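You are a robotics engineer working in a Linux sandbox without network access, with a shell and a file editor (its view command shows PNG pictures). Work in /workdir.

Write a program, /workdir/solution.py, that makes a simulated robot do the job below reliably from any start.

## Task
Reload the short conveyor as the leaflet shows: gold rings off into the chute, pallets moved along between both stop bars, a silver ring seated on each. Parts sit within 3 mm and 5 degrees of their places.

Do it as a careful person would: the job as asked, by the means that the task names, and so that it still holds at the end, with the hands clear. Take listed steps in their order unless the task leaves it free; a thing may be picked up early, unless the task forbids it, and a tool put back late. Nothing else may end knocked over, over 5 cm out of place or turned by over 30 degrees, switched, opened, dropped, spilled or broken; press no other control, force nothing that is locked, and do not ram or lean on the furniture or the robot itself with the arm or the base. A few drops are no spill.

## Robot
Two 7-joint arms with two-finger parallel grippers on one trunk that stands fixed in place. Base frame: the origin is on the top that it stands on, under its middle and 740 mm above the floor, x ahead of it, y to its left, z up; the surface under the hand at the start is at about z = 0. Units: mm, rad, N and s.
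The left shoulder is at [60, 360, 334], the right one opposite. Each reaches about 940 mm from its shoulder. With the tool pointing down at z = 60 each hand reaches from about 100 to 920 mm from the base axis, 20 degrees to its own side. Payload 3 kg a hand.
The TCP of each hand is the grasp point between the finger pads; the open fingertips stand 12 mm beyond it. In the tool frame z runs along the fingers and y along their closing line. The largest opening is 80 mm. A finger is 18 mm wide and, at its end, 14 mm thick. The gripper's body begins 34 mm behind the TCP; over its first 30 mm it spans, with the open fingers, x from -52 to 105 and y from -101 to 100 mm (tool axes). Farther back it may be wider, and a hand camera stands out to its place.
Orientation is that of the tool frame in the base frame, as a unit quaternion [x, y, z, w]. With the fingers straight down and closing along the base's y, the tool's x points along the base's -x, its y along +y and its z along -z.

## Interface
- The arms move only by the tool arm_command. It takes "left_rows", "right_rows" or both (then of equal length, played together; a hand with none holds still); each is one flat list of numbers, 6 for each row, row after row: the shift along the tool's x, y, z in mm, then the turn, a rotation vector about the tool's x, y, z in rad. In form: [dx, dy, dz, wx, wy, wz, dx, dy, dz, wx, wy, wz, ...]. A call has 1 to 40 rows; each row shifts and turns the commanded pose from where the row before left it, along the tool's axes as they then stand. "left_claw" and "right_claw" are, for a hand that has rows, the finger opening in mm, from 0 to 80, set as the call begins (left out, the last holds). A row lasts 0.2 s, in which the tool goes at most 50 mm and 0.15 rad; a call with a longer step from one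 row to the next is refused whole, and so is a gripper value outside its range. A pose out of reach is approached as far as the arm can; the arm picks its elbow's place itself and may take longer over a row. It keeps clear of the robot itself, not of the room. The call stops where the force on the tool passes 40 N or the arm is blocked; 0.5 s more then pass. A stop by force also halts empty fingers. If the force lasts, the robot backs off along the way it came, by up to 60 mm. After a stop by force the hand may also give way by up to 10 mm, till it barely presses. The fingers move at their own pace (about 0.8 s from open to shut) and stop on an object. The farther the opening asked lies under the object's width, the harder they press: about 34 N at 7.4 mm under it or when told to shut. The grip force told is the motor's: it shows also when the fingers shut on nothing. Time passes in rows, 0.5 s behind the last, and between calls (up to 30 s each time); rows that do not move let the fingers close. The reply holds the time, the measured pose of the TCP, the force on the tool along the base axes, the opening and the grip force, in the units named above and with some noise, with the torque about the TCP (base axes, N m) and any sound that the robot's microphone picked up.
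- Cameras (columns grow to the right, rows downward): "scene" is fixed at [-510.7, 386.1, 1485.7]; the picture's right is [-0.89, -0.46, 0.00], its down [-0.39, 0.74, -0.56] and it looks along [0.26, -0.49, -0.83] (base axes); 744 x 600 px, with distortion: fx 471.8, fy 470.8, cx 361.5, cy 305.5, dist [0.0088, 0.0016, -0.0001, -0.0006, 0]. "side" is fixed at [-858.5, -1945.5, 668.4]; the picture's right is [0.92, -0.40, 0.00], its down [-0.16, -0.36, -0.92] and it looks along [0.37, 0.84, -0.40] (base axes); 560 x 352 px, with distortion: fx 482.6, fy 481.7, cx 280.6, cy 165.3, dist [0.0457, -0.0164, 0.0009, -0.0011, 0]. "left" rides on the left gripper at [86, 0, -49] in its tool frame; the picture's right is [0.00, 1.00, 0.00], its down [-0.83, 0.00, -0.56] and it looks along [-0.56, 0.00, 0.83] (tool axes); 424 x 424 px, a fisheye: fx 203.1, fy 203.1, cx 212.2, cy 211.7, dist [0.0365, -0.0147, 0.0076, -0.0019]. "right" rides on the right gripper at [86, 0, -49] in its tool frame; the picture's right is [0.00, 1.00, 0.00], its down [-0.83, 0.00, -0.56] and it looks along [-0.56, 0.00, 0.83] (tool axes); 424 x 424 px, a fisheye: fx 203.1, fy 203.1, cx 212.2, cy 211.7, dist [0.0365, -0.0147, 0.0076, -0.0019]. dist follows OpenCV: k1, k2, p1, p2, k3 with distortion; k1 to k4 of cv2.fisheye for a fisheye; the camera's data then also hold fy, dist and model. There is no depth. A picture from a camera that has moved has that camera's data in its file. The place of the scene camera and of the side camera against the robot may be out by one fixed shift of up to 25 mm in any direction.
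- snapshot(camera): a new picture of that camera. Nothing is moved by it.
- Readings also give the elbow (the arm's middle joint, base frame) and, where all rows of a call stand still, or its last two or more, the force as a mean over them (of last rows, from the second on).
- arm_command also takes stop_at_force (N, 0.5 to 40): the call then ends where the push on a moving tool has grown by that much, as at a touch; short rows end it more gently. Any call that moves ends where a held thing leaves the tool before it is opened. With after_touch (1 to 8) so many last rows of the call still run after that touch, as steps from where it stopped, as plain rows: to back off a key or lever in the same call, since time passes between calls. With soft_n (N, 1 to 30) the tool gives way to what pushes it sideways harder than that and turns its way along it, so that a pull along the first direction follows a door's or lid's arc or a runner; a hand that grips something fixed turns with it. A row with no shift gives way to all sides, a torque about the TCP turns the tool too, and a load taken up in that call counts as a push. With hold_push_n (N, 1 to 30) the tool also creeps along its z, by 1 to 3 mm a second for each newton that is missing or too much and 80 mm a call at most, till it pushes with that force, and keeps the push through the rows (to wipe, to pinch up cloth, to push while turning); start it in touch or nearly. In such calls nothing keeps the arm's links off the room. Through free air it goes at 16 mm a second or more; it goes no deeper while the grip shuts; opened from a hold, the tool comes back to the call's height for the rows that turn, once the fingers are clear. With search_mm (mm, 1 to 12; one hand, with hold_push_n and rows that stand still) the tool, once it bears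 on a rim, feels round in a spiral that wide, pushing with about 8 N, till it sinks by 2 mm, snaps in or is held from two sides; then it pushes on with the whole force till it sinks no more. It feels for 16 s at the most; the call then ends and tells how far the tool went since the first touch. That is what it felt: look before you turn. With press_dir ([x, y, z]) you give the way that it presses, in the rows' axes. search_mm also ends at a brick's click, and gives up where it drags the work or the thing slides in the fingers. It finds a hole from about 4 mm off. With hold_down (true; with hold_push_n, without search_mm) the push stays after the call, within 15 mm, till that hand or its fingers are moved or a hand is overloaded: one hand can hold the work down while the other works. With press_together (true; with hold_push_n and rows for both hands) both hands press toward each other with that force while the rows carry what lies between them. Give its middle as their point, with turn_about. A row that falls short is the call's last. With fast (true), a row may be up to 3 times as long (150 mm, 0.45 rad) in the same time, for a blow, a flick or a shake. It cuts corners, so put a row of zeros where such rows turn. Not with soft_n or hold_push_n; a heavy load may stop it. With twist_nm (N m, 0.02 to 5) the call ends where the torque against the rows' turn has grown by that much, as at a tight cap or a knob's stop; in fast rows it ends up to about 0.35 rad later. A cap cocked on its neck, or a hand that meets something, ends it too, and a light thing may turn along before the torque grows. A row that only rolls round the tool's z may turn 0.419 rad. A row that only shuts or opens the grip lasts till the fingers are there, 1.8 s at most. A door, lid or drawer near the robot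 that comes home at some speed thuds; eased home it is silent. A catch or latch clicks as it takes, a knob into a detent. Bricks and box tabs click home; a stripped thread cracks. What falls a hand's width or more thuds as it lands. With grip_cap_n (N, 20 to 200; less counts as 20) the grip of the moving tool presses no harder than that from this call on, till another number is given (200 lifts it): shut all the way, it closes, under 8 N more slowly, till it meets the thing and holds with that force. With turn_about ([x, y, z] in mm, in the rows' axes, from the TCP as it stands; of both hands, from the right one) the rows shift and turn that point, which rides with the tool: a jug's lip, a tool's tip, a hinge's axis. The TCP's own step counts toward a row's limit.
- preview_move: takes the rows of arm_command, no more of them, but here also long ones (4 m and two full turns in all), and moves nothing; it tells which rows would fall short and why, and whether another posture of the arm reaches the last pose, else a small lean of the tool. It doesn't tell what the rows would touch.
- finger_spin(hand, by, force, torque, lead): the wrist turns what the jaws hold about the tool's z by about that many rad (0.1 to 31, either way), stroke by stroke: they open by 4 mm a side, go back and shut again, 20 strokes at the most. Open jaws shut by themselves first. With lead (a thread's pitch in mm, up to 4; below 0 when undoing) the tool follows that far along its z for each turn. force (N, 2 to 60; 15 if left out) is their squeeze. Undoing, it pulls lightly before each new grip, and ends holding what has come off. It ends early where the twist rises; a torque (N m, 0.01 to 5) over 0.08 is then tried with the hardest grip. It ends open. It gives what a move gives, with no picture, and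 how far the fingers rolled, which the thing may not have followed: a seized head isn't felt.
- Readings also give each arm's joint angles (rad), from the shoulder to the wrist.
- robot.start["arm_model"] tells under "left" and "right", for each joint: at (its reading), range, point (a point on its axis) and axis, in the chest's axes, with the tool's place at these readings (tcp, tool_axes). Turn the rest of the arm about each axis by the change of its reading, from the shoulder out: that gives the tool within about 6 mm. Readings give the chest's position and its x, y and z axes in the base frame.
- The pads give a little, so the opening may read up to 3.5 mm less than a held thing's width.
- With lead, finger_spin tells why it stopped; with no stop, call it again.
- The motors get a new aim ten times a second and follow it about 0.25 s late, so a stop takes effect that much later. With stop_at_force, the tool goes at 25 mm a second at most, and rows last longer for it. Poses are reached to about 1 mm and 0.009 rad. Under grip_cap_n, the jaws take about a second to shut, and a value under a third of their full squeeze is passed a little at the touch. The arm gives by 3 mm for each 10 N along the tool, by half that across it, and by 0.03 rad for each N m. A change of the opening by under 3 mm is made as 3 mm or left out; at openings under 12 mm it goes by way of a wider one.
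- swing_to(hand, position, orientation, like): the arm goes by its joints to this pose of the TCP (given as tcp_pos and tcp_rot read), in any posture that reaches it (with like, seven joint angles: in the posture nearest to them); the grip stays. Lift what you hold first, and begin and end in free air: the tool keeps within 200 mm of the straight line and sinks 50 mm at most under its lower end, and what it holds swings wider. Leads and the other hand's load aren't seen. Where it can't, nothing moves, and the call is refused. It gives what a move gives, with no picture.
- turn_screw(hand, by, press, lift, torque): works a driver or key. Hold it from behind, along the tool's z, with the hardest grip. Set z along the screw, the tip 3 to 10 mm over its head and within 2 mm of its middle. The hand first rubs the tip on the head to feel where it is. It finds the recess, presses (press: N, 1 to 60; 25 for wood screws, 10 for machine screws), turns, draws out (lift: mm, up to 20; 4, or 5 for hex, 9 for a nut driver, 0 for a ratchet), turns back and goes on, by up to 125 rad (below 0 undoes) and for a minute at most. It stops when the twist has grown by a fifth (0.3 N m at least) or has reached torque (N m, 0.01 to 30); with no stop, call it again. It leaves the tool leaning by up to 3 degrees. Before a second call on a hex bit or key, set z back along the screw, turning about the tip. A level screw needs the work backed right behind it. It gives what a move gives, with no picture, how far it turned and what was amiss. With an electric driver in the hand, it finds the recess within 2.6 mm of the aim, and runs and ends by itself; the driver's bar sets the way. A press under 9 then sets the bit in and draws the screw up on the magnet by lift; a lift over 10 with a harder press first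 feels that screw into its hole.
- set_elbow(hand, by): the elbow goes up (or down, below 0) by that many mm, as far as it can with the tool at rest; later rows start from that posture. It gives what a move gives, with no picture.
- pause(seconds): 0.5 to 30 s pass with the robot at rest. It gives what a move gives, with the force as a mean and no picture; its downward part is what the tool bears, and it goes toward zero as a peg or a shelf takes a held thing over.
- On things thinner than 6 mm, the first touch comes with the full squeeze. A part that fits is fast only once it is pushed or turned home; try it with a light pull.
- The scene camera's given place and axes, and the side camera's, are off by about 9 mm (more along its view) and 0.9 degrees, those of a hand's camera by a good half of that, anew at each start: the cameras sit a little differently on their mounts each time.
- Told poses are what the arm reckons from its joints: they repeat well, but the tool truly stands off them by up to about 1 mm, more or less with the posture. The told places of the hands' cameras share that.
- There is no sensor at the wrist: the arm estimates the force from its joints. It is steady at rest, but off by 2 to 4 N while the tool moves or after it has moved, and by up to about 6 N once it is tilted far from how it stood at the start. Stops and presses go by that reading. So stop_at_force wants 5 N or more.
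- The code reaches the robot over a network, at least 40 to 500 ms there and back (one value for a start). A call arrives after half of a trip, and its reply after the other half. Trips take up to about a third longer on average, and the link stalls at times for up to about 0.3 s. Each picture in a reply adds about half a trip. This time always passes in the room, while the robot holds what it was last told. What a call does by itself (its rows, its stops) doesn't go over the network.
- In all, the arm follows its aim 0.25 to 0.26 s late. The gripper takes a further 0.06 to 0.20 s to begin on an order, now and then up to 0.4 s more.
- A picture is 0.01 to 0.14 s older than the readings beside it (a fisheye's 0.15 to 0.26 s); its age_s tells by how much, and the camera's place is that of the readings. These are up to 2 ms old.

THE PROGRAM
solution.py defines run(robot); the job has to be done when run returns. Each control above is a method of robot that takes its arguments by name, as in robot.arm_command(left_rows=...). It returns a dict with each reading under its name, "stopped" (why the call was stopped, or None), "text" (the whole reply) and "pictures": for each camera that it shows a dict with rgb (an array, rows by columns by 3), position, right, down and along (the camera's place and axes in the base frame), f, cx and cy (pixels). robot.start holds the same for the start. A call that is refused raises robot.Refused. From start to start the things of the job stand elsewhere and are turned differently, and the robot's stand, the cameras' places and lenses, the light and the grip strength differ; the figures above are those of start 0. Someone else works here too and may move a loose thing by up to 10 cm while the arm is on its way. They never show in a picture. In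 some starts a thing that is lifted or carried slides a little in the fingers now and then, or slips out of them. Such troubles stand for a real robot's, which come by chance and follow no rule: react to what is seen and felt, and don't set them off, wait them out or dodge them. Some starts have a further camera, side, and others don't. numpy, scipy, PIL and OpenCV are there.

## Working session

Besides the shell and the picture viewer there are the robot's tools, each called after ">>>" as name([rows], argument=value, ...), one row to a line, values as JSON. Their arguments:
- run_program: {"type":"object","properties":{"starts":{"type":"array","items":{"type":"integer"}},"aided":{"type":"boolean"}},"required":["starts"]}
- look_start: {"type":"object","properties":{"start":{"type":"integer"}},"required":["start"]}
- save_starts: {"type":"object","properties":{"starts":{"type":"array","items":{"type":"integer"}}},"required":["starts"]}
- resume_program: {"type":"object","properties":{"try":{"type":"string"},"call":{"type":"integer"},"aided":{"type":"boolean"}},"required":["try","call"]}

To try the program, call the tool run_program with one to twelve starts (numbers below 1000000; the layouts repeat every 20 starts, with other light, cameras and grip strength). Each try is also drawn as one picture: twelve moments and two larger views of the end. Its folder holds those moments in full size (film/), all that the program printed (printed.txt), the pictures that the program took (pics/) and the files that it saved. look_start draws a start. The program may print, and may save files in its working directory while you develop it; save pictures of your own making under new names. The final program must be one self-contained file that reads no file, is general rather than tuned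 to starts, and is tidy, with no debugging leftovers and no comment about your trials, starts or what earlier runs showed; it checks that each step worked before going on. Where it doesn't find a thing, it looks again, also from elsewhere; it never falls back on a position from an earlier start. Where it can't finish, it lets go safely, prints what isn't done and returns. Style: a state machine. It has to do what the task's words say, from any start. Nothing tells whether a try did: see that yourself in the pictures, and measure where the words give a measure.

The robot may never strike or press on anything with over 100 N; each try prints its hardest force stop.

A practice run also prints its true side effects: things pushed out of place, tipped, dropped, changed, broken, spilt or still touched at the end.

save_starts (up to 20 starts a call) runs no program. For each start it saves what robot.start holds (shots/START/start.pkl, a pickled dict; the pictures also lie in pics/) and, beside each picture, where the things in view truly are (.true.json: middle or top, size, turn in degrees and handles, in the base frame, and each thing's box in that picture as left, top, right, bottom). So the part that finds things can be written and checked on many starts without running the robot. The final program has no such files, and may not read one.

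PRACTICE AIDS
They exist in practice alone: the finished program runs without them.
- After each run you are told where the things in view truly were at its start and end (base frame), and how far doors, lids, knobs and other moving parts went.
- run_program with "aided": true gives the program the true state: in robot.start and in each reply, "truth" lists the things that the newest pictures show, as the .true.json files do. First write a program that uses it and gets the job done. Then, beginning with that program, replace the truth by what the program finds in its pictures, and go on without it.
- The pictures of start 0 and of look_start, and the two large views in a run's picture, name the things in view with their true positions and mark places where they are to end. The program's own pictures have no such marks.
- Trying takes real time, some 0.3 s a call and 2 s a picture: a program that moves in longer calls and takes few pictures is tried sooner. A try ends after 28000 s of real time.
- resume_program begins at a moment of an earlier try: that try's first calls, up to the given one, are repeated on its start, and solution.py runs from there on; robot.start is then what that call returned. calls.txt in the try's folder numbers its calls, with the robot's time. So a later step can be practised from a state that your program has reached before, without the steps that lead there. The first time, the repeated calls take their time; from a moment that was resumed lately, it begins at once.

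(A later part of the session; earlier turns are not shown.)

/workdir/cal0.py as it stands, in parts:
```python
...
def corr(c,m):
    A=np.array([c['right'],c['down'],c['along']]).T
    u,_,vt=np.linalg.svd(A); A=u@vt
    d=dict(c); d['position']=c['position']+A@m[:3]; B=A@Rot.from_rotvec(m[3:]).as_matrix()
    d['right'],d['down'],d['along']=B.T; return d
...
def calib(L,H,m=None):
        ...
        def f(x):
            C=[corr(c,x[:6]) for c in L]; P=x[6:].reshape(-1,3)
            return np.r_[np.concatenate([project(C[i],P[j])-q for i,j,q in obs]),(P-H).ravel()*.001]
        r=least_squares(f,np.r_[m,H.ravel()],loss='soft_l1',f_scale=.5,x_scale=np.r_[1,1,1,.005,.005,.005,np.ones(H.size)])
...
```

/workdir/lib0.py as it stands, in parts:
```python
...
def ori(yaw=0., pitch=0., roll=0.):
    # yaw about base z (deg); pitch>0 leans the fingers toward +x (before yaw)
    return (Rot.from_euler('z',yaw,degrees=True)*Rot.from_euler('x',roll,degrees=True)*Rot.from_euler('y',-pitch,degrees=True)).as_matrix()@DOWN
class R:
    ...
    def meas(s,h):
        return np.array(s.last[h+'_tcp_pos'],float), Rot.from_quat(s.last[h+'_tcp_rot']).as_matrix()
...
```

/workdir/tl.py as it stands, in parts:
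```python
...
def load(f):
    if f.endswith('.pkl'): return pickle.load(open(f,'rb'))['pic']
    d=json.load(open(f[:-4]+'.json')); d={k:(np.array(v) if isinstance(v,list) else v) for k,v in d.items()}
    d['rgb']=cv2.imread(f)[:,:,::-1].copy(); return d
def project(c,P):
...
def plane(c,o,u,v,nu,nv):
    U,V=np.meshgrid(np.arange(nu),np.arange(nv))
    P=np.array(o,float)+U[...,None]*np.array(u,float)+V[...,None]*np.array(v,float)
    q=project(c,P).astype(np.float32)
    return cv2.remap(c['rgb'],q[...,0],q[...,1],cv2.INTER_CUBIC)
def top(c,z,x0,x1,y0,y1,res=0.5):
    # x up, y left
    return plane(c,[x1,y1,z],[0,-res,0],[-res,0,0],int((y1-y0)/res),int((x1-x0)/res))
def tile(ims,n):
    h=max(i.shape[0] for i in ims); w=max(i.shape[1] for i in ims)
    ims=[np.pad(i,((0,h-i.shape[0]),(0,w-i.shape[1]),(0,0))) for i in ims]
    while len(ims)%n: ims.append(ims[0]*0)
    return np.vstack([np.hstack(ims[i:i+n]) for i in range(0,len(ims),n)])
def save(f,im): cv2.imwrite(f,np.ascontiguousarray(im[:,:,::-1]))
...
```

View /workdir/v/a.png

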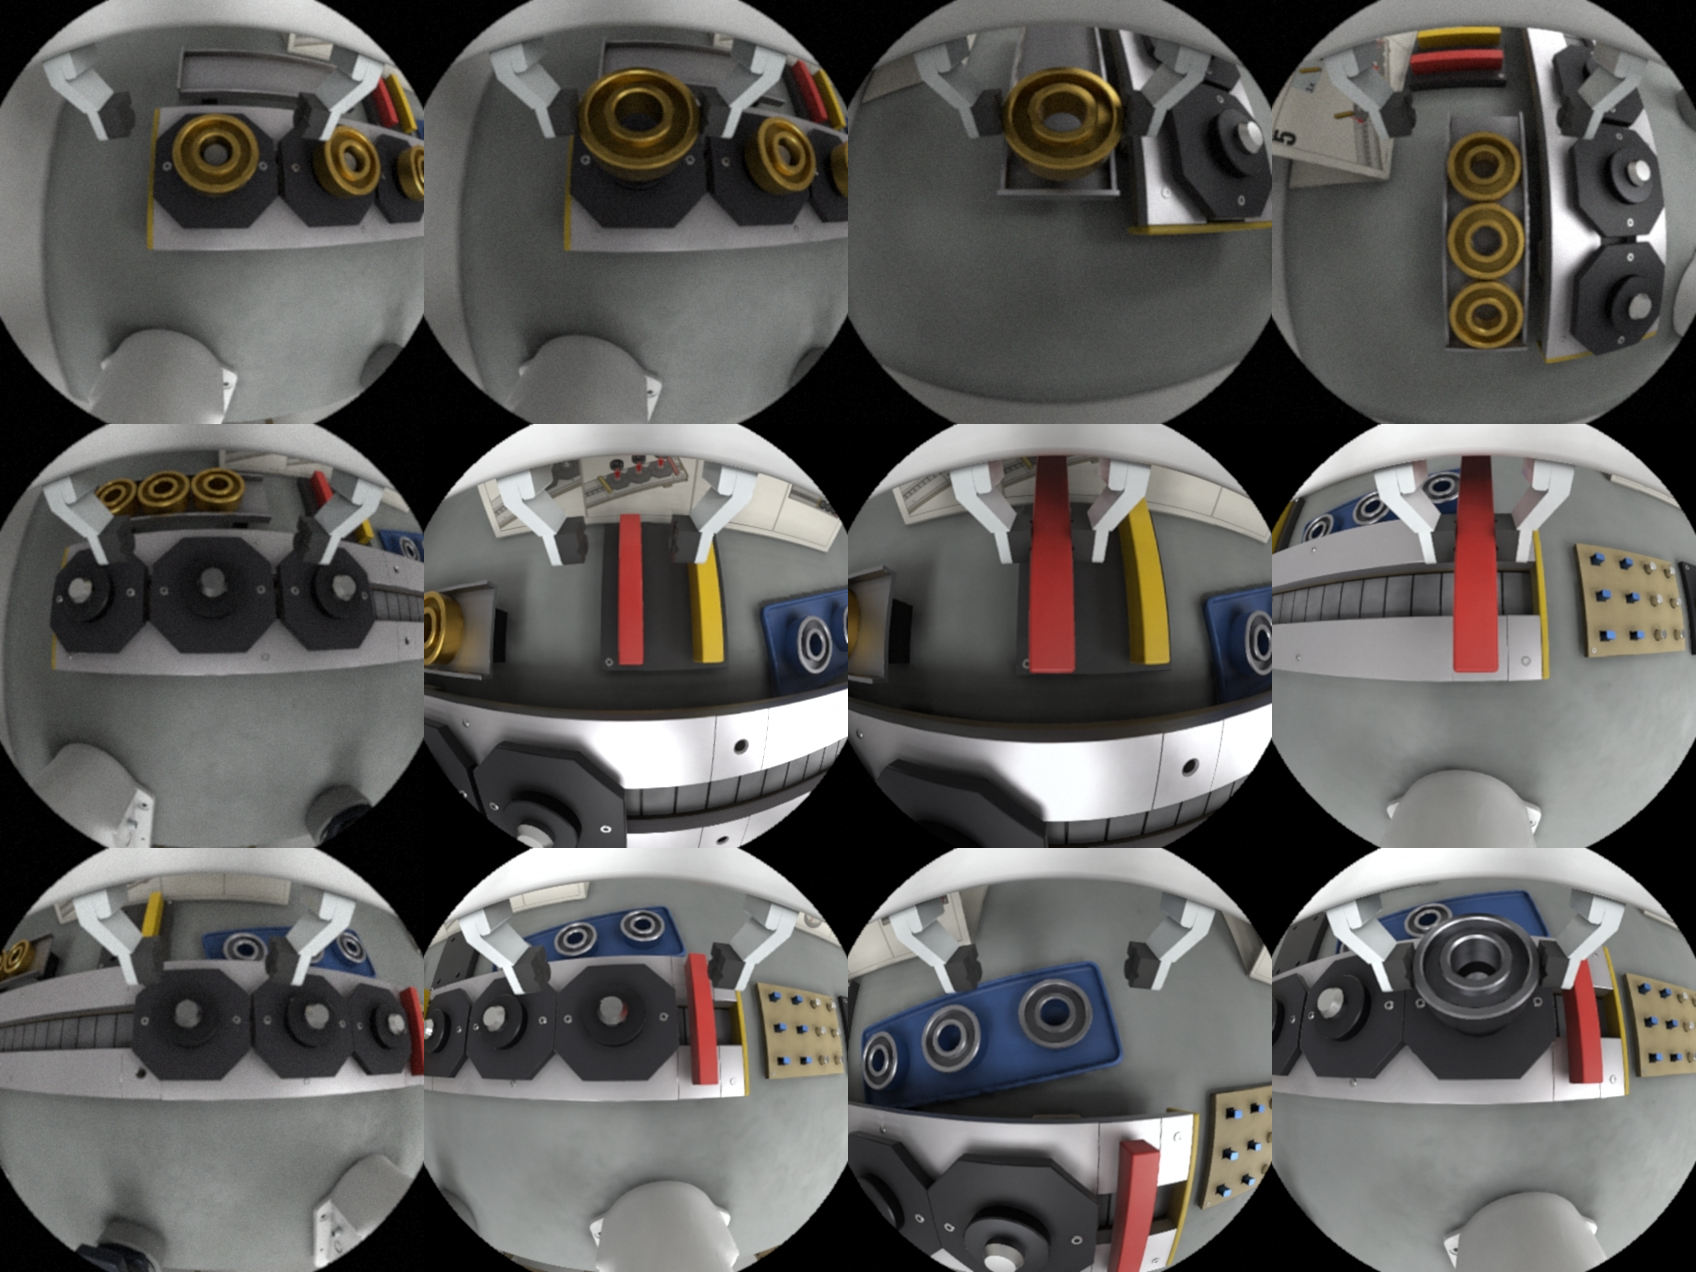

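```bash
cd /workdir && cat > c1.py <<'EOF'
from tl import *
import cal0
from cal0 import corr
S=(0,2,3,4,5,6,7,9,16,19)
def XY(s):
    t=pickle.load(open(f'runs/007_start{s}/snap_001_left_ov.pkl','rb'))['truth']
    r=[x for x in t if 'red' in x['name']][0]['centre']; return r[0]-160,r[1]-58
if __name__=='__main__':
    M={}
    for s in S:
        X,Y=XY(s); print('start',s,X,Y)
        for h in('left','right'):
            L=[load(f) for f in sorted(glob.glob(f'runs/007_start{s}/snap_0[01]*_{h}_cal.pkl'))+glob.glob(f'runs/007_start{s}/snap_*_{h}_ov.pkl')]
            H=[[X+46,Y-13,59],[X-46,Y-13,59]]+([[X+46,Y-345,59],[X-46,Y-345,59]] if h=='right' else [])
            import io,contextlib
            with contextlib.redirect_stdout(io.StringIO()) as o: m,HH=cal0.calib(L,H)
            print(h,o.getvalue().split('\n')[0][:18],np.round(m[:3],1),np.round(m[3:],4),np.round(HH-H,1).tolist())
            M[s,h]=m
    pickle.dump(M,open('M7.pkl','wb'))
EOF
python c1.py; grep -h HELD runs/007_start{0,2,4,5,9}/printed.txt | grep gold
```

```text
start 0 308.0 60.0
left 10 rms 0.112660712 [  1.4   5.8 -67. ] [-0.0115  0.0104  0.0135] [[-0.8, 0.3, 68.1], [-0.3, 0.1, 68.9]]
right 17 rms 0.102338804 [ 2.5 -2.8 11. ] [-0.0093  0.0026  0.0017] [[-1.3, -1.8, -2.3], [-0.6, -1.3, -3.0], [-0.4, -1.2, -4.5], [-0.2, -1.0, -3.9]]
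start 2 258.0 10.0
left 10 rms 0.042094686 [  -3.7   19.4 -127.3] [-0.0032 -0.0021  0.0021] [[0.3, 0.1, 135.0], [0.3, 0.1, 135.6]]
right 19 rms 0.074245645 [  5.8  14.1 -94.1] [-0.0035  0.0067 -0.0002] [[0.2, 0.7, 94.4], [0.4, 0.5, 95.0], [-0.2, 0.2, 94.3], [0.1, 0.4, 95.2]]
start 3 308.0 -40.0
left 8 rms 0.0428084165 [ 2.7 -9.6 75.1] [ 0.0054 -0.0025  0.1396] [[-0.6, -6.2, -66.9], [0.7, 6.0, -65.3]]
right 19 rms 0.091818064 [ -1.8   9.4 -81. ] [ 0.0013 -0.0081  0.0118] [[0.3, -0.5, 90.2], [0.7, -0.2, 90.2], [0.2, 0.1, 89.2], [0.6, 0.6, 90.3]]
start 4 258.0 10.0
left 10 rms 0.072287224 [ -3.3   3.  -44. ] [-0.0049  0.0002 -0.0044] [[-0.5, -0.6, 56.5], [-0.6, -0.6, 56.9]]
right 19 rms 0.066521219 [  4.5 -12.4 119.9] [-0.0044  0.0003  0.0044] [[-0.2, -0.2, -117.1], [0.0, -0.3, -117.1], [0.1, 0.1, -117.6], [0.4, 0.1, -117.4]]
start 5 258.0 10.0
left 10 rms 0.069028405 [-4.2 -8.2 62.5] [-0.0092 -0.0021  0.0056] [[-0.2, 1.1, -60.7], [-0.4, 1.1, -60.8]]
right 19 rms 0.095168130 [ 5.8 -4.4 34.9] [ 0.0034 -0.0076 -0.0006] [[-1.7, -0.1, -38.1], [-1.3, 0.2, -38.3], [-1.5, 0.1, -38.8], [-1.2, -0.0, -38.2]]
start 6 258.0 60.0
left 10 rms 0.119344803 [ -3.  -16.5 116.6] [-0.0092 -0.0055 -0.0059] [[-0.0, 1.1, -112.9], [0.3, 1.0, -113.4]]
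right 18 rms 0.104856562 [-2.4 -4.9 52.3] [ 0.0047  0.0088 -0.0049] [[-1.2, 0.3, -58.2], [-1.3, 0.4, -58.9], [-0.7, -0.9, -59.3], [-0.8, -1.2, -59.7]]
start 7 308.0 10.0
left 10 rms 0.089693753 [ -0.6   1.  -55.9] [-0.0087  0.0003 -0.005 ] [[-1.3, 1.3, 52.7], [-0.7, 1.1, 53.1]]
right 20 rms 0.136325130 [ 3.4 -7.1 55.9] [ 0.0076 -0.0059  0.0038] [[-0.9, -0.7, -52.4], [-0.4, -0.8, -52.0], [-1.2, -0.6, -53.7], [-1.0, -0.2, -52.6]]
start 9 308.0 -40.0
left 9 rms 0.0227659132 [-4.7 -2.4 40.3] [-0.005  -0.0033 -0.0083] [[0.3, 0.9, -31.2], [1.1, 0.8, -31.2]]
right 20 rms 0.128761687 [  0.5 -11.4  47.8] [0.0039 0.0028 0.0007] [[-1.8, -0.4, -40.7], [-0.9, -0.6, -40.4], [-1.5, 0.5, -42.4], [-0.9, 1.1, -41.3]]
start 16 308.0 -40.0
left 10 rms 0.095245644 [-6.7 -2.9 -3.9] [-0.0124  0.0031 -0.0053] [[-0.0, -0.5, 9.8], [0.0, -0.4, 9.7]]
right 19 rms 0.111588372 [  0.3   3.7 -38.6] [ 0.0019  0.0045 -0.0086] [[0.9, -0.2, 34.1], [1.0, 0.8, 33.6], [0.0, -0.0, 33.3], [0.4, 0.7, 34.2]]
start 19 258.0 10.0
left 10 rms 0.096552513 [-3.2 -2.5  8.9] [ 0.0038  0.0024 -0.0013] [[-0.1, -0.8, -9.5], [-0.5, -0.9, -9.7]]
right 19 rms 0.079197501 [-2.   4.1 -5.4] [-0.0003  0.0118 -0.0046] [[0.5, -0.7, 11.9], [1.1, -1.5, 12.9], [0.3, -0.5, 11.2], [0.7, -0.6, 11.7]]
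HELD gold [  1.   -0.2 -15.1] (180.0, 0) 56.6
HELD gold [ -0.7  -1.7 -15. ] (90.0, 0) 56.4
HELD gold [  1.1   0.3 -14.6] (-180.0, 0) 56.4
HELD gold [ -0.7  -1.6 -15.1] (90.0, 0) 56.4
HELD gold [  0.1  -0.3 -14.3] (-180.0, 0) 56.4
HELD gold [  0.    0.4 -20.1] (90.0, 0) 56.4
HELD gold [ -0.5  -0.3 -16.6] (-180.0, 0) 56.4
HELD gold [  0.2   0.1 -16.2] (90.0, 0) 56.4
HELD gold [  0.4  -0.1 -16. ] (180.0, 0) 56.4
HELD gold [  0.    0.2 -15.7] (90.0, 0) 56.4
HELD gold [  0.    0.5 -14.7] (180.0, 0) 56.4
HELD gold [  1.2   0.  -21.9] (90.0, 1) 56.0
HELD gold [  0.2   0.  -15.7] (-180.0, 0) 56.4
HELD gold [  0.6   0.4 -15.7] (90.0, 0) 56.4
HELD gold [  0.   -0.2 -15.5] (-180.0, 0) 56.4
HELD gold [  0.2  -0.5 -15.3] (90.0, 0) 56.4
HELD gold [ -0.3   0.1 -14.2] (-180.0, 0) 56.4
HELD gold [ -0.2   0.5 -17.3] (90.0, 0) 56.4
HELD gold [  0.8   0.1 -16.8] (180.0, 0) 56.3
HELD gold [  0.3  -0.2 -20.2] (90.0, 1) 56.3
HELD gold [  0.5   0.  -14.3] (-180.0, 0) 56.3
HELD gold [  0.3  -0.1 -15.3] (90.0, 0) 56.3
HELD gold [  1.    0.1 -16.1] (180.0, 0) 56.3
HELD gold [ -0.4  -0.3 -15.7] (90.0, 0) 56.3
HELD gold [  0.3   0.5 -16.1] (-180.0, 0) 56.2
HELD gold [ -1.   -1.5 -16.5] (90.0, 0) 56.2
HELD gold [  0.2  -0.6 -15.2] (180.0, 0) 56.2
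HELD gold [ -0.2  -0.5 -22. ] (90.0, 0) 56.2
HELD gold [  1.   -0.2 -14.7] (180.0, 0) 56.6
HELD gold [ -0.1  -2.  -14.6] (90.0, 0) 56.6
```

```bash
cd /workdir && python - <<'EOF'
import re
s=open('cal0.py').read()
s=s.replace("(P-H).ravel()*.001]","((P-H)*[.001,.001,.3]).ravel(),x[:3]*.02,x[3:6]*15]")
open('cal0.py','w').write(s)
EOF
python c1.py; cat > c2.py <<'EOF'
from c1 import *
M=pickle.load(open('M7.pkl','rb'))
def snaps(s,pat):
    for f in sorted(glob.glob(f'runs/007_start{s}/snap_*{pat}.pkl')):
        d=pickle.load(open(f,'rb')); h='left' if '_left' in f else 'right'
        yield f,h,d,corr(d['pic'],M[s,h])
def nearest(d,name,h):
    p=np.array(d['read'][h+'_tcp_pos'])
    return min([t for t in d['truth'] if name in t['name']],key=lambda t:np.linalg.norm(np.array(t['centre'])-p))
if __name__=='__main__':
    ims=[]
    for s in S:
        for pat,name,k in (('_g','gold',0),('left_held','gold',1),('_ch','gold',2),('_s','silver',1),('right_held','silver',5),('_done','silver',2)):
            f,h,d,c=list(snaps(s,pat))[k]
            t=nearest(d,name,h)['centre']
            ims.append(top(c,t[2]+11,t[0]-40,t[0]+40,t[1]-40,t[1]+40,0.5))
    save('v/a.png',tile([ims[j*6+i] for i in range(6) for j in range(10)],10))
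EOF
python c2.py
```

```text
start 0 308.0 60.0
left 10 rms 0.116776747 [ 1.6 -1.6  1.5] [-0.011   0.0093  0.0135] [[-0.9, 0.4, -0.4], [-0.1, 0.2, 0.4]]
right 17 rms 0.104084388 [ 2.5 -2.4  7.3] [-0.0091  0.0027  0.0018] [[-1.1, -1.4, 0.8], [-0.6, -1.2, 0.4], [-0.4, -1.2, -0.9], [-0.2, -1.0, -0.2]]
start 2 258.0 10.0
left 10 rms 0.080034739 [-3.9  3.7  6.2] [-0.0077 -0.0014  0.0033] [[0.1, -0.1, 0.0], [-0.4, -0.1, 0.1]]
right 19 rms 0.106975850 [5.9 4.1 0.2] [-0.003   0.0065 -0.    ] [[0.1, 0.5, -0.2], [0.3, 0.5, 0.3], [-0.4, 0.3, -0.4], [-0.1, 0.5, 0.4]]
start 3 308.0 -40.0
left 8 rms 0.0833955963 [ 2.  -3.   8.9] [ 0.0035 -0.0004  0.0004] [[-0.0, 0.1, -0.3], [0.3, -0.3, 0.4]]
right 19 rms 0.102176548 [-1.9 -0.9  8.1] [ 0.0004 -0.0069  0.0119] [[-0.3, -0.1, 0.3], [0.0, 0.4, -0.0], [-0.4, 0.1, -0.6], [-0.0, 0.6, 0.4]]
start 4 258.0 10.0
left 10 rms 0.090724683 [-3.2 -2.5 12.7] [-0.0025 -0.0002 -0.0047] [[-0.6, -0.5, -0.2], [-0.5, -0.6, 0.4]]
right 19 rms 0.082062758 [3.7 0.4 3.2] [-0.0053  0.0014  0.0043] [[-0.1, -0.8, 0.4], [0.1, -0.8, 0.3], [0.3, -0.6, -0.4], [0.6, -0.6, -0.3]]
start 5 258.0 10.0
left 10 rms 0.073473233 [-4.3 -1.5  1.9] [-0.0086 -0.0019  0.0051] [[-0.1, 1.1, 0.0], [-0.4, 1.1, 0.0]]
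right 19 rms 0.096296021 [ 5.5 -0.4 -3.2] [ 0.0028 -0.0068 -0.001 ] [[-1.8, -0.1, 0.3], [-1.3, 0.1, 0.1], [-1.4, 0.0, -0.5], [-1.1, -0.1, 0.0]]
start 6 258.0 60.0
left 10 rms 0.125667422 [-3.9 -3.7  3.8] [-0.0066 -0.0031 -0.0063] [[0.0, 0.9, 0.2], [0.2, 0.7, -0.1]]
right 18 rms 0.112023995 [-2.1  2.1 -6.1] [ 0.0066  0.0075 -0.0038] [[-0.7, 0.2, 0.6], [-0.8, 0.4, -0.0], [-0.6, -0.8, -0.2], [-0.7, -1.0, -0.4]]
start 7 308.0 10.0
left 10 rms 0.101473249 [-0.9 -4.5 -3.7] [-0.0075  0.0019 -0.005 ] [[-1.1, 1.5, -0.2], [-0.8, 1.2, 0.2]]
right 20 rms 0.140527348 [ 3.3 -1.4  3.4] [ 0.007  -0.0062  0.0036] [[-0.9, -0.8, 0.2], [-0.5, -0.7, 0.4], [-1.1, -0.9, -0.8], [-0.9, -0.4, 0.2]]
start 9 308.0 -40.0
left 9 rms 0.0416397746 [-5.1  0.8  8.2] [-0.0062 -0.001  -0.0082] [[0.6, 1.0, 0.1], [0.8, 0.9, -0.1]]
right 20 rms 0.135628056 [ 0.5 -6.6  6.9] [0.0048 0.0023 0.0016] [[-1.5, -0.6, 0.3], [-0.6, -0.7, 0.7], [-1.6, 0.4, -1.1], [-0.9, 1.1, 0.0]]
start 16 308.0 -40.0
left 10 rms 0.096280598 [-6.7 -3.8  5.8] [-0.0117  0.003  -0.0054] [[-0.0, -0.4, 0.1], [0.0, -0.3, 0.0]]
right 19 rms 0.113423609 [ 0.3 -0.1 -5. ] [ 0.0018  0.0048 -0.0091] [[0.8, -0.1, 0.3], [1.0, 0.7, -0.0], [0.1, 0.1, -0.6], [0.5, 0.8, 0.3]]
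start 19 258.0 10.0
left 10 rms 0.097287938 [-3.3 -1.5 -0.7] [ 0.0038  0.0025 -0.0013] [[-0.1, -0.8, 0.1], [-0.5, -0.9, -0.1]]
right 19 rms 0.079659739 [-2.   2.8  6.4] [-0.0004  0.0117 -0.0047] [[0.5, -0.7, 0.1], [1.0, -1.3, 0.8], [0.3, -0.5, -0.6], [0.7, -0.6, -0.2]]
```

View /workdir/v/a.png

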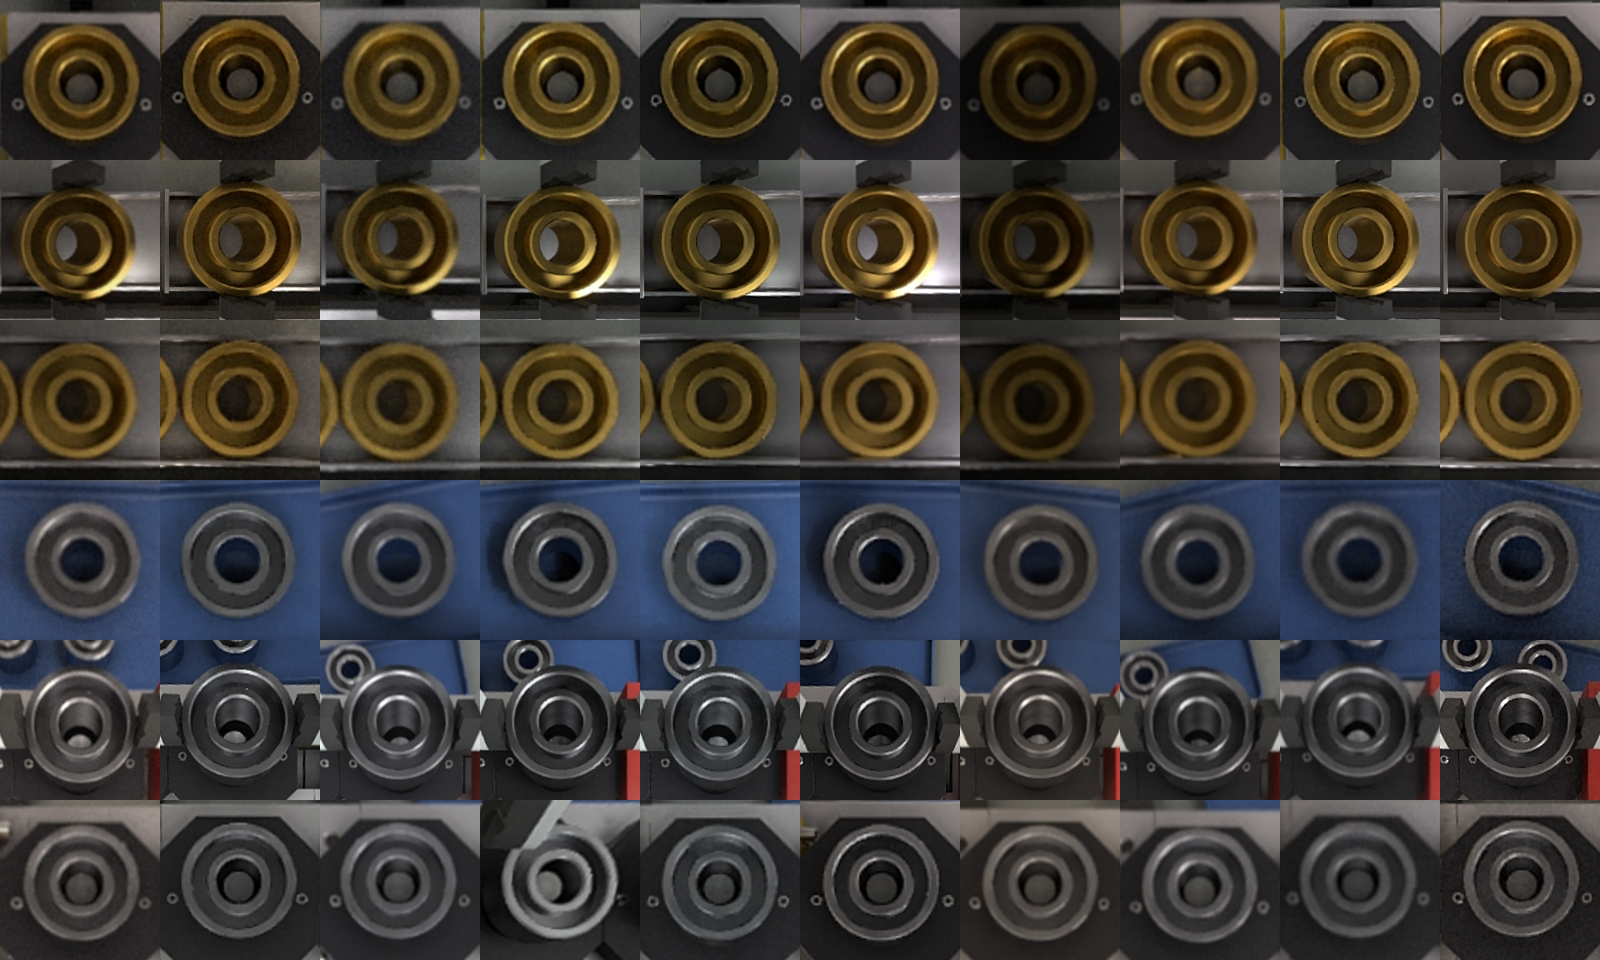

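```bash
cd /workdir && cat > exp1.py <<'EOF'
def T(r,name): return [(t['centre'],t['yaw'],t['tilt']) for t in r['truth'] if name in t['name']]
def claw(s,h,w):
    s.last=s.r.arm_command(**{h+'_rows':[0.]*6*2,h+'_claw':w})
import builtins
def quiet(f,*a,**k):
    p=builtins.print; builtins.print=lambda *a,**k:None
    try: return f(*a,**k)
    finally: builtins.print=p
def go(s,*a,**k): return quiet(s.go,*a,**k)
def trial(s,h,p,zseat,off,name,mode):
    q=np.array([p[0]+off[0],p[1]+off[1]])
    go(s,h,[q[0],q[1],zseat+18],step=10)
    a=s.meas(h)[0]
    r=go(s,h,[q[0],q[1],zseat-4],step=3,stop_at_force=8)
    b=s.meas(h)[0]
    out=f'{name} off {off} got {np.round(a[:2]-p[:2],1)} stop dz {b[2]-zseat:.1f} F {r[h+"_force"]}'
    if b[2]-zseat>2.5:
        d=[float(x) for x in s.cmd[h][1].T@np.array([0,0,-1.])]
        kw=dict(hold_push_n=10,press_dir=d)
        if mode=='search': kw['search_mm']=4
        if mode=='soft': kw['soft_n']=2
        t0=r['time']
        try:
            r=s.last=s.r.arm_command(**{h+'_rows':[0.]*6*10},**kw)
        except s.r.Refused as e: print('refused',e)
        s.cmd[h]=s.meas(h); c=s.meas(h)[0]
        out+=f' | {mode}: d {np.round(c-[p[0],p[1],zseat],1)} F {r[h+"_force"]} dt {r["time"]-t0:.1f} {r["stopped"]} :: {r["text"][:260]!r}'
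    print(out)
    c=s.meas(h)[0]
    go(s,h,[c[0],c[1],zseat+18],ori(0,-28),step=5)
    t=min(T(s.r.snapshot(camera=h),name),key=lambda t:np.linalg.norm(t[0]-c)); print('   held',np.round(t[0]-s.meas(h)[0],1),t[1:])
def run(robot):
    s=R(robot); st=robot.start
    red=T(st,'red')[0][0]; X=red[0]-160; Y=red[1]-58; L=-28
    go(s,'right',[430,-300,250],ori(0,L)); go(s,'left',[430,330,250],ori(0,L))
    go(s,'left',[X,Y+225,160],ori(0,L),claw=80); go(s,'left',[X,Y+225,106],step=10); claw(s,'left',0)
    p=s.meas('left')[0]; go(s,'left',[X,Y+225,125],step=5)
    for off,mode in (((0,0),'push'),((1,0),'push'),((2,0),'push'),((-2,0),'push'),((0,1.5),'push'),((0,-3),'search'),((3,0),'search'),((-4,0),'search'),((0,0),'push')):
        trial(s,'left',p,p[2],off,'gold',mode)
        print('   pallet',min(T(s.r.snapshot(camera='left'),'pallet'),key=lambda t:abs(t[0][1]-p[1]))[0]-np.array([X,Y+225,71]))
    go(s,'left',[p[0],p[1],p[2]+1],step=3,stop_at_force=8); claw(s,'left',80); go(s,'left',[X,Y+225,160]); go(s,'left',[400,380,200])
    go(s,'right',[red[0],red[1],150],ori(0,L),claw=40); go(s,'right',[red[0],red[1],38],step=20); claw(s,'right',0)
    g=s.meas('right')[0]-red
    go(s,'right',[red[0],red[1],130],step=20); go(s,'right',[X,Y-345,130]); go(s,'right',[X,Y-345,100])
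    p=np.array([X,Y-345,66])+g
    for off,mode in (((0,0),'push'),((1,0),'push'),((-1,0),'push'),((0,1),'push'),((0,-1),'push'),((2,0),'soft'),((0,2),'soft'),((-2,0),'search'),((0,-2),'search'),((3,2),'search'),((0,0),'push')):
        trial(s,'right',p,p[2],off,'red',mode)
    go(s,'right',[p[0],p[1],p[2]],step=3,stop_at_force=8); claw(s,'right',40); go(s,'right',[X,Y-345,160])
EOF
cat lib0.py exp1.py > solution.py
```

```text
(no output)
```

>>> run_program(starts=[3], aided=true)

```text
start 3: the program ran to its end; ended at 164 s after 120 calls; force stops 0; side effects: none; picture: runs/008_start3/film.png
truly, at the start (base frame, mm): gold hub ring middle [308.0, 75.0, 98.0], turned 180.0 degrees; small pallet middle [308.0, 75.0, 71.0], turned -90.0 degrees; silver hub ring middle [420.0, -164.0, 15.0], turned -169.0 degrees; gold hub ring middle [308.0, 185.0, 98.0], turned 180.0 degrees; small pallet middle [308.0, 185.0, 71.0], turned -90.0 degrees; silver hub ring middle [438.0, -252.0, 15.0], turned -169.0 degrees; gold hub ring middle [308.0, 295.0, 98.0], turned 180.0 degrees; small pallet middle [308.0, 295.0, 71.0], turned -90.0 degrees; silver hub ring middle [455.0, -340.0, 15.0], turned -169.0 degrees; red stop bar middle [468.0, 18.0, 24.0], turned -90.0 degrees; yellow stop bar middle [468.0, -38.0, 24.0], turned -90.0 degrees; conveyor leaflet middle [642.0, -40.0, 133.0], turned -90.0 degrees; blank tray middle [438.0, -252.0, 6.0], turned -79.0 degrees; accordion spring middle [362.0, -519.0, 15.0], turned -90.0 degrees
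truly, at the end (base frame, mm): gold hub ring middle [308.0, 75.0, 98.0], turned 180.0 degrees; small pallet middle [308.0, 75.0, 71.0], turned -90.0 degrees; silver hub ring middle [420.0, -164.0, 15.0], turned -169.0 degrees; gold hub ring middle [308.0, 185.0, 98.0], turned 180.0 degrees; small pallet middle [308.0, 185.0, 71.0], turned -90.0 degrees; silver hub ring middle [438.0, -252.0, 15.0], turned -169.0 degrees; gold hub ring middle [308.0, 295.0, 98.0], turned 180.0 degrees; small pallet middle [308.0, 295.0, 71.0], turned -90.0 degrees; silver hub ring middle [455.0, -340.0, 15.0], turned -169.0 degrees; red stop bar middle [308.0, -385.0, 66.0], turned -90.0 degrees; yellow stop bar middle [468.0, -38.0, 24.0], turned -90.0 degrees; accordion spring middle [318.0, -519.0, 15.0], turned -90.0 degrees; accordion spring middle [274.0, -519.0, 15.0], turned -90.0 degrees; accordion spring middle [362.0, -519.0, 15.0], turned -90.0 degrees; accordion spring middle [318.0, -563.0, 15.0], turned -90.0 degrees; accordion spring middle [274.0, -563.0, 15.0], turned -90.0 degrees
\nleft_tcp_pos: [401.8, 378.5, 200.0]\nleft_tcp_rot: [0.001, 0.971, 0.002, -0.239]\nleft_force: [0.7, -1.1, 1.9]\nleft_mean force: [0.62, -1.17, 1.96]\nleft_wrist_torque: [0.06, 0.1, 0.0]\nleft_grip_width: 80.0\nleft_finger_force: 0.0\nleft_joint angles: [-'
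   held [ -0.6  -0.4 -13. ] (-90.0, 0)
red off (0, 2) got [0.1 1.9] stop dz 10.6 F [2.5, 0.0, 0.5] | soft: d [-0.1  0.   2.5] F [4.2, 2.4, 0.7] dt 2.5 None :: 'time: 130.6\nleft_tcp_pos: [401.8, 378.5, 200.0]\nleft_tcp_rot: [0.001, 0.971, 0.002, -0.239]\nleft_force: [0.6, -1.2, 1.9]\nleft_mean force: [0.64, -1.21, 1.95]\nleft_wrist_torque: [0.07, 0.08, -0.01]\nleft_grip_width: 80.0\nleft_finger_force: 0.1\nleft_joint angles:'
   held [ -1.3  -0.5 -12.5] (-90.0, 0)
red off (-2, 0) got [-2.8  0.5] stop dz 10.4 F [5.5, 1.5, 0.0] | search: d [-0.1 -0.3 -0.5] F [2.8, 0.5, 5.1] dt 4.5 stopped in row 10 (right hand): it sank and bears again, or is held from two sides; the commanded pose is now the measured one :: 'time: 138.9\nleft_tcp_pos: [401.8, 378.5, 200.0]\nleft_tcp_rot: [0.001, 0.971, 0.002, -0.239]\nleft_force: [0.6, -1.3, 2.0]\nleft_mean force: [0.61, -1.26, 1.88]\nleft_wrist_torque: [0.08, 0.08, 0.0]\nleft_grip_width: 80.0\nleft_finger_force: 0.0\nleft_joint angles: ['
   held [ -0.9   0.  -12.6] (-90.0, 1)
red off (0, -2) got [-0.4 -2.4] stop dz 9.6 F [3.6, 1.1, -0.4] | search: d [ 0.2 -0.5 -0.5] F [4.1, -0.9, 1.5] dt 3.0 stopped in row 10 (right hand): it sank and bears again, or is held from two sides; the commanded pose is now the measured one :: 'time: 145.8\nleft_tcp_pos: [401.8, 378.5, 200.0]\nleft_tcp_rot: [0.001, 0.971, 0.002, -0.239]\nleft_force: [1.0, -1.1, 1.4]\nleft_mean force: [1.05, -1.2, 1.47]\nleft_wrist_torque: [0.12, 0.16, 0.06]\nleft_grip_width: 80.0\nleft_finger_force: 0.1\nleft_joint angles: ['
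   held [ -0.4  -0.2 -12.6] (-90.0, 0)
red off (3, 2) got [2.6 2.1] stop dz 11.4 F [2.4, 2.4, -0.7] | search: d [ 0.3 -0.5 -0.6] F [0.7, 0.7, 1.2] dt 4.7 stopped in row 10 (right hand): it sank and bears again, or is held from two sides; the commanded pose is now the measured one :: 'time: 154.1\nleft_tcp_pos: [401.8, 378.5, 200.0]\nleft_tcp_rot: [0.001, 0.971, 0.002, -0.239]\nleft_force: [1.0, -1.2, 1.4]\nleft_mean force: [1.03, -1.26, 1.47]\nleft_wrist_torque: [0.13, 0.15, 0.05]\nleft_grip_width: 80.0\nleft_finger_force: 0.0\nleft_joint angles: '
   held [ -1.    0.  -12.7] (-90.0, 1)
red off (0, 0) got [-0.5 -0.4] stop dz -0.6 F [3.6, 1.1, -1.2]
   held [ -1.3   0.  -12.5] (-90.0, 0)
```

```bash
cd /workdir && sed 's/::.*//' runs/008_start3/printed.txt | cut -c1-230
```

```text
gold off (0, 0) got [-0.5  0.1] stop dz -0.1 F [1.9, 0.3, -2.7]
   held [ 0.1  0.1 -7.8] (180.0, 0)
   pallet [0. 0. 0.]
gold off (1, 0) got [1.2 0. ] stop dz 0.0 F [-0.7, -0.3, -1.8]
   held [ 0.   0.2 -8.7] (180.0, 0)
   pallet [1. 0. 0.]
gold off (2, 0) got [2.6 0.1] stop dz -0.1 F [1.0, -0.2, -1.5]
   held [ 0.  -0.1 -8.7] (-180.0, 0)
   pallet [2. 1. 0.]
gold off (-2, 0) got [-0.5 -0.4] stop dz -0.2 F [0.1, 0.3, -1.1]
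   held [ 0.4  0.  -8.7] (180.0, 0)
   pallet [-1.  0.  0.]
gold off (0, 1.5) got [0.1 1.4] stop dz -0.2 F [1.0, -1.9, -1.6]
   held [-0.1  0.4 -8.4] (180.0, 0)
   pallet [0. 1. 0.]
gold off (0, -3) got [ 0.4 -3. ] stop dz 11.7 F [-0.8, -0.5, -2.0] | search: d [-2.8  1.1 -0.2] F [2.7, -4.7, 8.6] dt 18.3 None 
   held [-0.1  0.4 -8.3] (180.0, 1)
   pallet [-2.  2.  0.]
gold off (3, 0) got [1.6 1.6] stop dz -0.4 F [1.1, 1.0, -2.4]
   held [ 0.5 -0.3 -7.8] (-180.0, 0)
   pallet [2. 1. 0.]
gold off (-4, 0) got [-3.5  0.2] stop dz 11.5 F [-1.1, 0.9, -2.3] | search: d [-2.3 -0.8 -0.7] F [3.6, 0.8, -1.1] dt 3.6 stopped in row 10 (left hand): it sank and bears again, or is held from two sides; the commanded pose is now 
   held [ 0.7 -0.3 -8.1] (-180.0, 0)
   pallet [-2. -1.  0.]
gold off (0, 0) got [-0.5  0.1] stop dz -0.2 F [2.3, -0.5, -0.5]
   held [-0.1  0.6 -8.1] (180.0, 0)
   pallet [0. 0. 0.]
red off (0, 0) got [1.3 0.7] stop dz 8.8 F [2.4, -0.3, -0.7] | push: d [ 0.4 -0.1 -0.4] F [-2.3, -3.8, 9.6] dt 2.5 None 
   held [ -0.7  -0.1 -12.6] (-90.0, 0)
red off (1, 0) got [1.2 0.5] stop dz 10.1 F [3.0, 0.0, -0.7] | push: d [ 0.4 -0.3  9. ] F [-3.4, -2.7, 11.4] dt 2.5 None 
   held [ -0.9  -0.1 -12.3] (-90.0, 0)
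red off (-1, 0) got [0.5 1.2] stop dz 9.8 F [1.3, 1.5, 1.0] | push: d [0.5 0.3 9.2] F [0.3, -3.9, 6.3] dt 2.6 None 
   held [ -0.7  -0.1 -12.1] (-90.0, 0)
red off (0, 1) got [0.1 2.1] stop dz 10.3 F [1.9, 1.1, 2.5] | push: d [0.3 0.6 9.2] F [-0.1, -6.0, 8.8] dt 2.5 None 
   held [ -0.3   0.  -12.8] (-90.0, 0)
red off (0, -1) got [-0.5 -0.1] stop dz 8.6 F [2.3, 0.8, -0.5] | push: d [ 0.1 -0.4 -0.4] F [-1.5, 1.1, 13.0] dt 2.5 None 
   held [ -1.    0.1 -12.9] (-90.0, 1)
red off (2, 0) got [1.5 0.3] stop dz 10.4 F [0.7, -0.4, 1.8] | soft: d [ 0.2 -0.9 -0.5] F [1.2, -0.4, -0.2] dt 2.6 None 
   held [ -0.6  -0.4 -13. ] (-90.0, 0)
red off (0, 2) got [0.1 1.9] stop dz 10.6 F [2.5, 0.0, 0.5] | soft: d [-0.1  0.   2.5] F [4.2, 2.4, 0.7] dt 2.5 None 
   held [ -1.3  -0.5 -12.5] (-90.0, 0)
red off (-2, 0) got [-2.8  0.5] stop dz 10.4 F [5.5, 1.5, 0.0] | search: d [-0.1 -0.3 -0.5] F [2.8, 0.5, 5.1] dt 4.5 stopped in row 10 (right hand): it sank and bears again, or is held from two sides; the commanded pose is now the
   held [ -0.9   0.  -12.6] (-90.0, 1)
red off (0, -2) got [-0.4 -2.4] stop dz 9.6 F [3.6, 1.1, -0.4] | search: d [ 0.2 -0.5 -0.5] F [4.1, -0.9, 1.5] dt 3.0 stopped in row 10 (right hand): it sank and bears again, or is held from two sides; the commanded pose is now th
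   held [ -0.4  -0.2 -12.6] (-90.0, 0)
red off (3, 2) got [2.6 2.1] stop dz 11.4 F [2.4, 2.4, -0.7] | search: d [ 0.3 -0.5 -0.6] F [0.7, 0.7, 1.2] dt 4.7 stopped in row 10 (right hand): it sank and bears again, or is held from two sides; the commanded pose is now the m
   held [ -1.    0.  -12.7] (-90.0, 1)
red off (0, 0) got [-0.5 -0.4] stop dz -0.6 F [3.6, 1.1, -1.2]
   held [ -1.3   0.  -12.5] (-90.0, 0)
```

```bash
cd /workdir && cat > c3.py <<'EOF'
from c2 import *
import matplotlib; matplotlib.use('Agg')
EOF
python -c "import matplotlib; print(matplotlib.__version__)"; cat > c3.py <<'EOF'
from c2 import *
from scipy.optimize import minimize
th=np.linspace(0,2*np.pi,72,endpoint=False); rr=np.arange(6,35,.5)
def pol(c,p,g):
    P=np.array(p)+np.stack([np.cos(th)[:,None]*rr,np.sin(th)[:,None]*rr,0*th[:,None]*rr],-1)
    q=project(c,P).astype(np.float32); return cv2.remap(g,q[...,0],q[...,1],cv2.INTER_LINEAR)
np.set_printoptions(linewidth=250,precision=2,suppress=True)
print(rr[8:54])
for pat,name,k in (('_g','gold',0),('left_held','gold',0),('_ch','gold',2),('_s','silver',1),('right_held','silver',5),('_done','silver',1)):
    acc=[]
    for s in S:
        f,h,d,c=list(snaps(s,pat))[k]
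        t=np.array(nearest(d,name,h)['centre'])+[0,0,11]
        g=np.log(c['rgb'].astype(np.float32).mean(2)+8)
        r=minimize(lambda x:-(np.diff(pol(c,t+[x[0],x[1],0],g).mean(0))**2).sum(),[0,0],method='Powell')
        pr=np.median(pol(c,t+[*r.x,0],g),0); acc.append(pr-pr[(rr>19)&(rr<22)].mean())
    print(pat,name,(np.mean(acc,0)[8:54]*100).astype(int))
ims=[]
for s in S:
    f,h,d,c=list(snaps(s,'_bar'))[3]; t=nearest(d,'yellow',h); print(s,t['centre'],t['yaw'],t['tilt'])
    if t['centre'][2]!=66: ims.append(c['rgb'][::-1,::-1])
save('v/a.png',tile(ims[:4],4))
EOF
python c3.py
```

```text
[10.  10.5 11.  11.5 12.  12.5 13.  13.5 14.  14.5 15.  15.5 16.  16.5 17.  17.5 18.  18.5 19.  19.5 20.  20.5 21.  21.5 22.  22.5 23.  23.5 24.  24.5 25.  25.5 26.  26.5 27.  27.5 28.  28.5 29.  29.5 30.  30.5 31.  31.5 32.  32.5]
_g gold [-51 -44  -9  31  58  67  67  64  62  63  65  65  60  45  21   6   2   1   0   0   0   0   0   0   0   0   3  15  37  61  74  75  74  73  75  77  80  75  58  27  -1 -12 -11  -9  -9  -9]
left_held gold [-32 -32 -12  39  77  78  62  58  56  56  58  58  54  37  10   1   1   1   0   1   0   0   0   0  -1  -1   0   7  34  68  80  75  71  68  69  72  80  81  68  40  22  24  26  31  35  39]
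_ch gold [-30 -22   1  29  52  64  70  71  70  70  69  65  54  35  14   2   0   0   0   0   0   0   0   0   0   1   8  22  41  60  72  78  79  79  78  76  71  63  50  37  30  30  35  43  50  54]
_s silver [-51 -38 -10  19  38  47  50  50  49  49  47  41  30  17   6   1   0   0   0   0   0   0   0   0   0   0   3  14  31  45  54  56  57  56  55  53  48  40  30  20  14  14  17  19  21  22]
right_held silver [-1 -8 14 52 66 56 49 47 45 44 45 43 32 12  1  0  0  2  1  1  1  0  0 -1 -3 -5 -2 22 55 64 64 63 61 59 60 63 63 44  7  0  1  4 11 16 20 21]
_done silver [-60 -46  -7  28  48  54  53  51  51  51  50  45  34  18   5   0   0   0   0  -1   0   0   0   0   0   2   7  21  40  53  58  58  58  59  61  61  55  38  10 -15 -26 -27 -28 -28 -26 -25]
0 [312.0, 57.0, 68.0] -98.0 90
2 [258.0, -3.0, 66.0] -90.0 0
3 [308.0, -53.0, 81.0] -90.0 0
4 [258.0, -3.0, 66.0] -90.0 0
5 [258.0, -3.0, 66.0] -90.0 0
6 [258.0, 47.0, 81.0] -90.0 0
7 [309.0, 15.0, 68.0] 85.0 90
9 [308.0, -53.0, 81.0] -90.0 0
16 [308.0, -53.0, 66.0] -90.0 0
19 [258.0, -3.0, 66.0] -90.0 0Traceback (most recent call last):
  File "<string>", line 1, in <module>
    import matplotlib; print(matplotlib.__version__)
    ^^^^^^^^^^^^^^^^^
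ModuleNotFoundError: No module named 'matplotlib'
```

View /workdir/v/a.png

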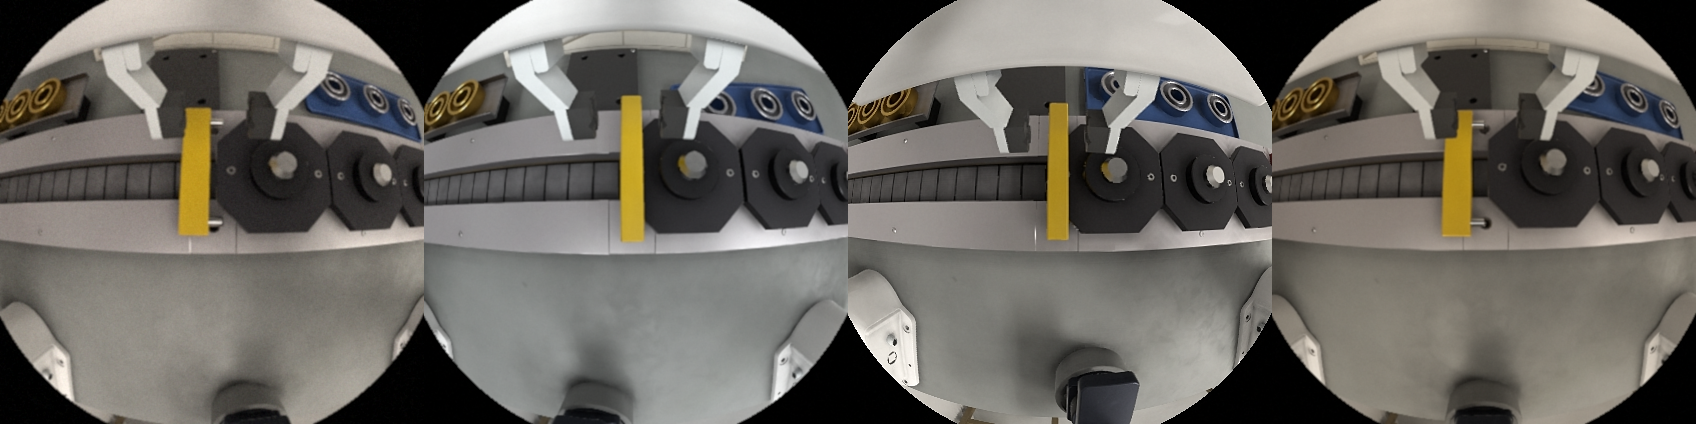

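```bash
cd /workdir && cat > c4.py <<'EOF'
from c2 import *
from scipy.spatial.transform import Rotation as Rot
ims=[]
for s,pat,k in ((3,'_bar',0),(6,'_bar',0),(5,'_s',1),(19,'right_peg',0)):
    f,h,d,c=list(snaps(s,pat))[k]
    p=np.array(d['read'][h+'_tcp_pos']); R=Rot.from_quat(d['read'][h+'_tcp_rot']).as_matrix(); print(d['read'][h+'_grip_width'])
    im=plane(c,p+R@[9,-110,-50],R@[0,.28,0],R@[0,0,.28],786,280)
    for y in range(-100,101,10):
        for z in range(-40,21,10): cv2.circle(im,(int((y+110)/.28),int((z+50)/.28)),1 if y and z else 3,(255,0,0),-1)
    ims.append(im)
save('v/a.png',tile(ims,2))
EOF
python c4.py
```

```text
40.0
40.0
72.0
80.0
```

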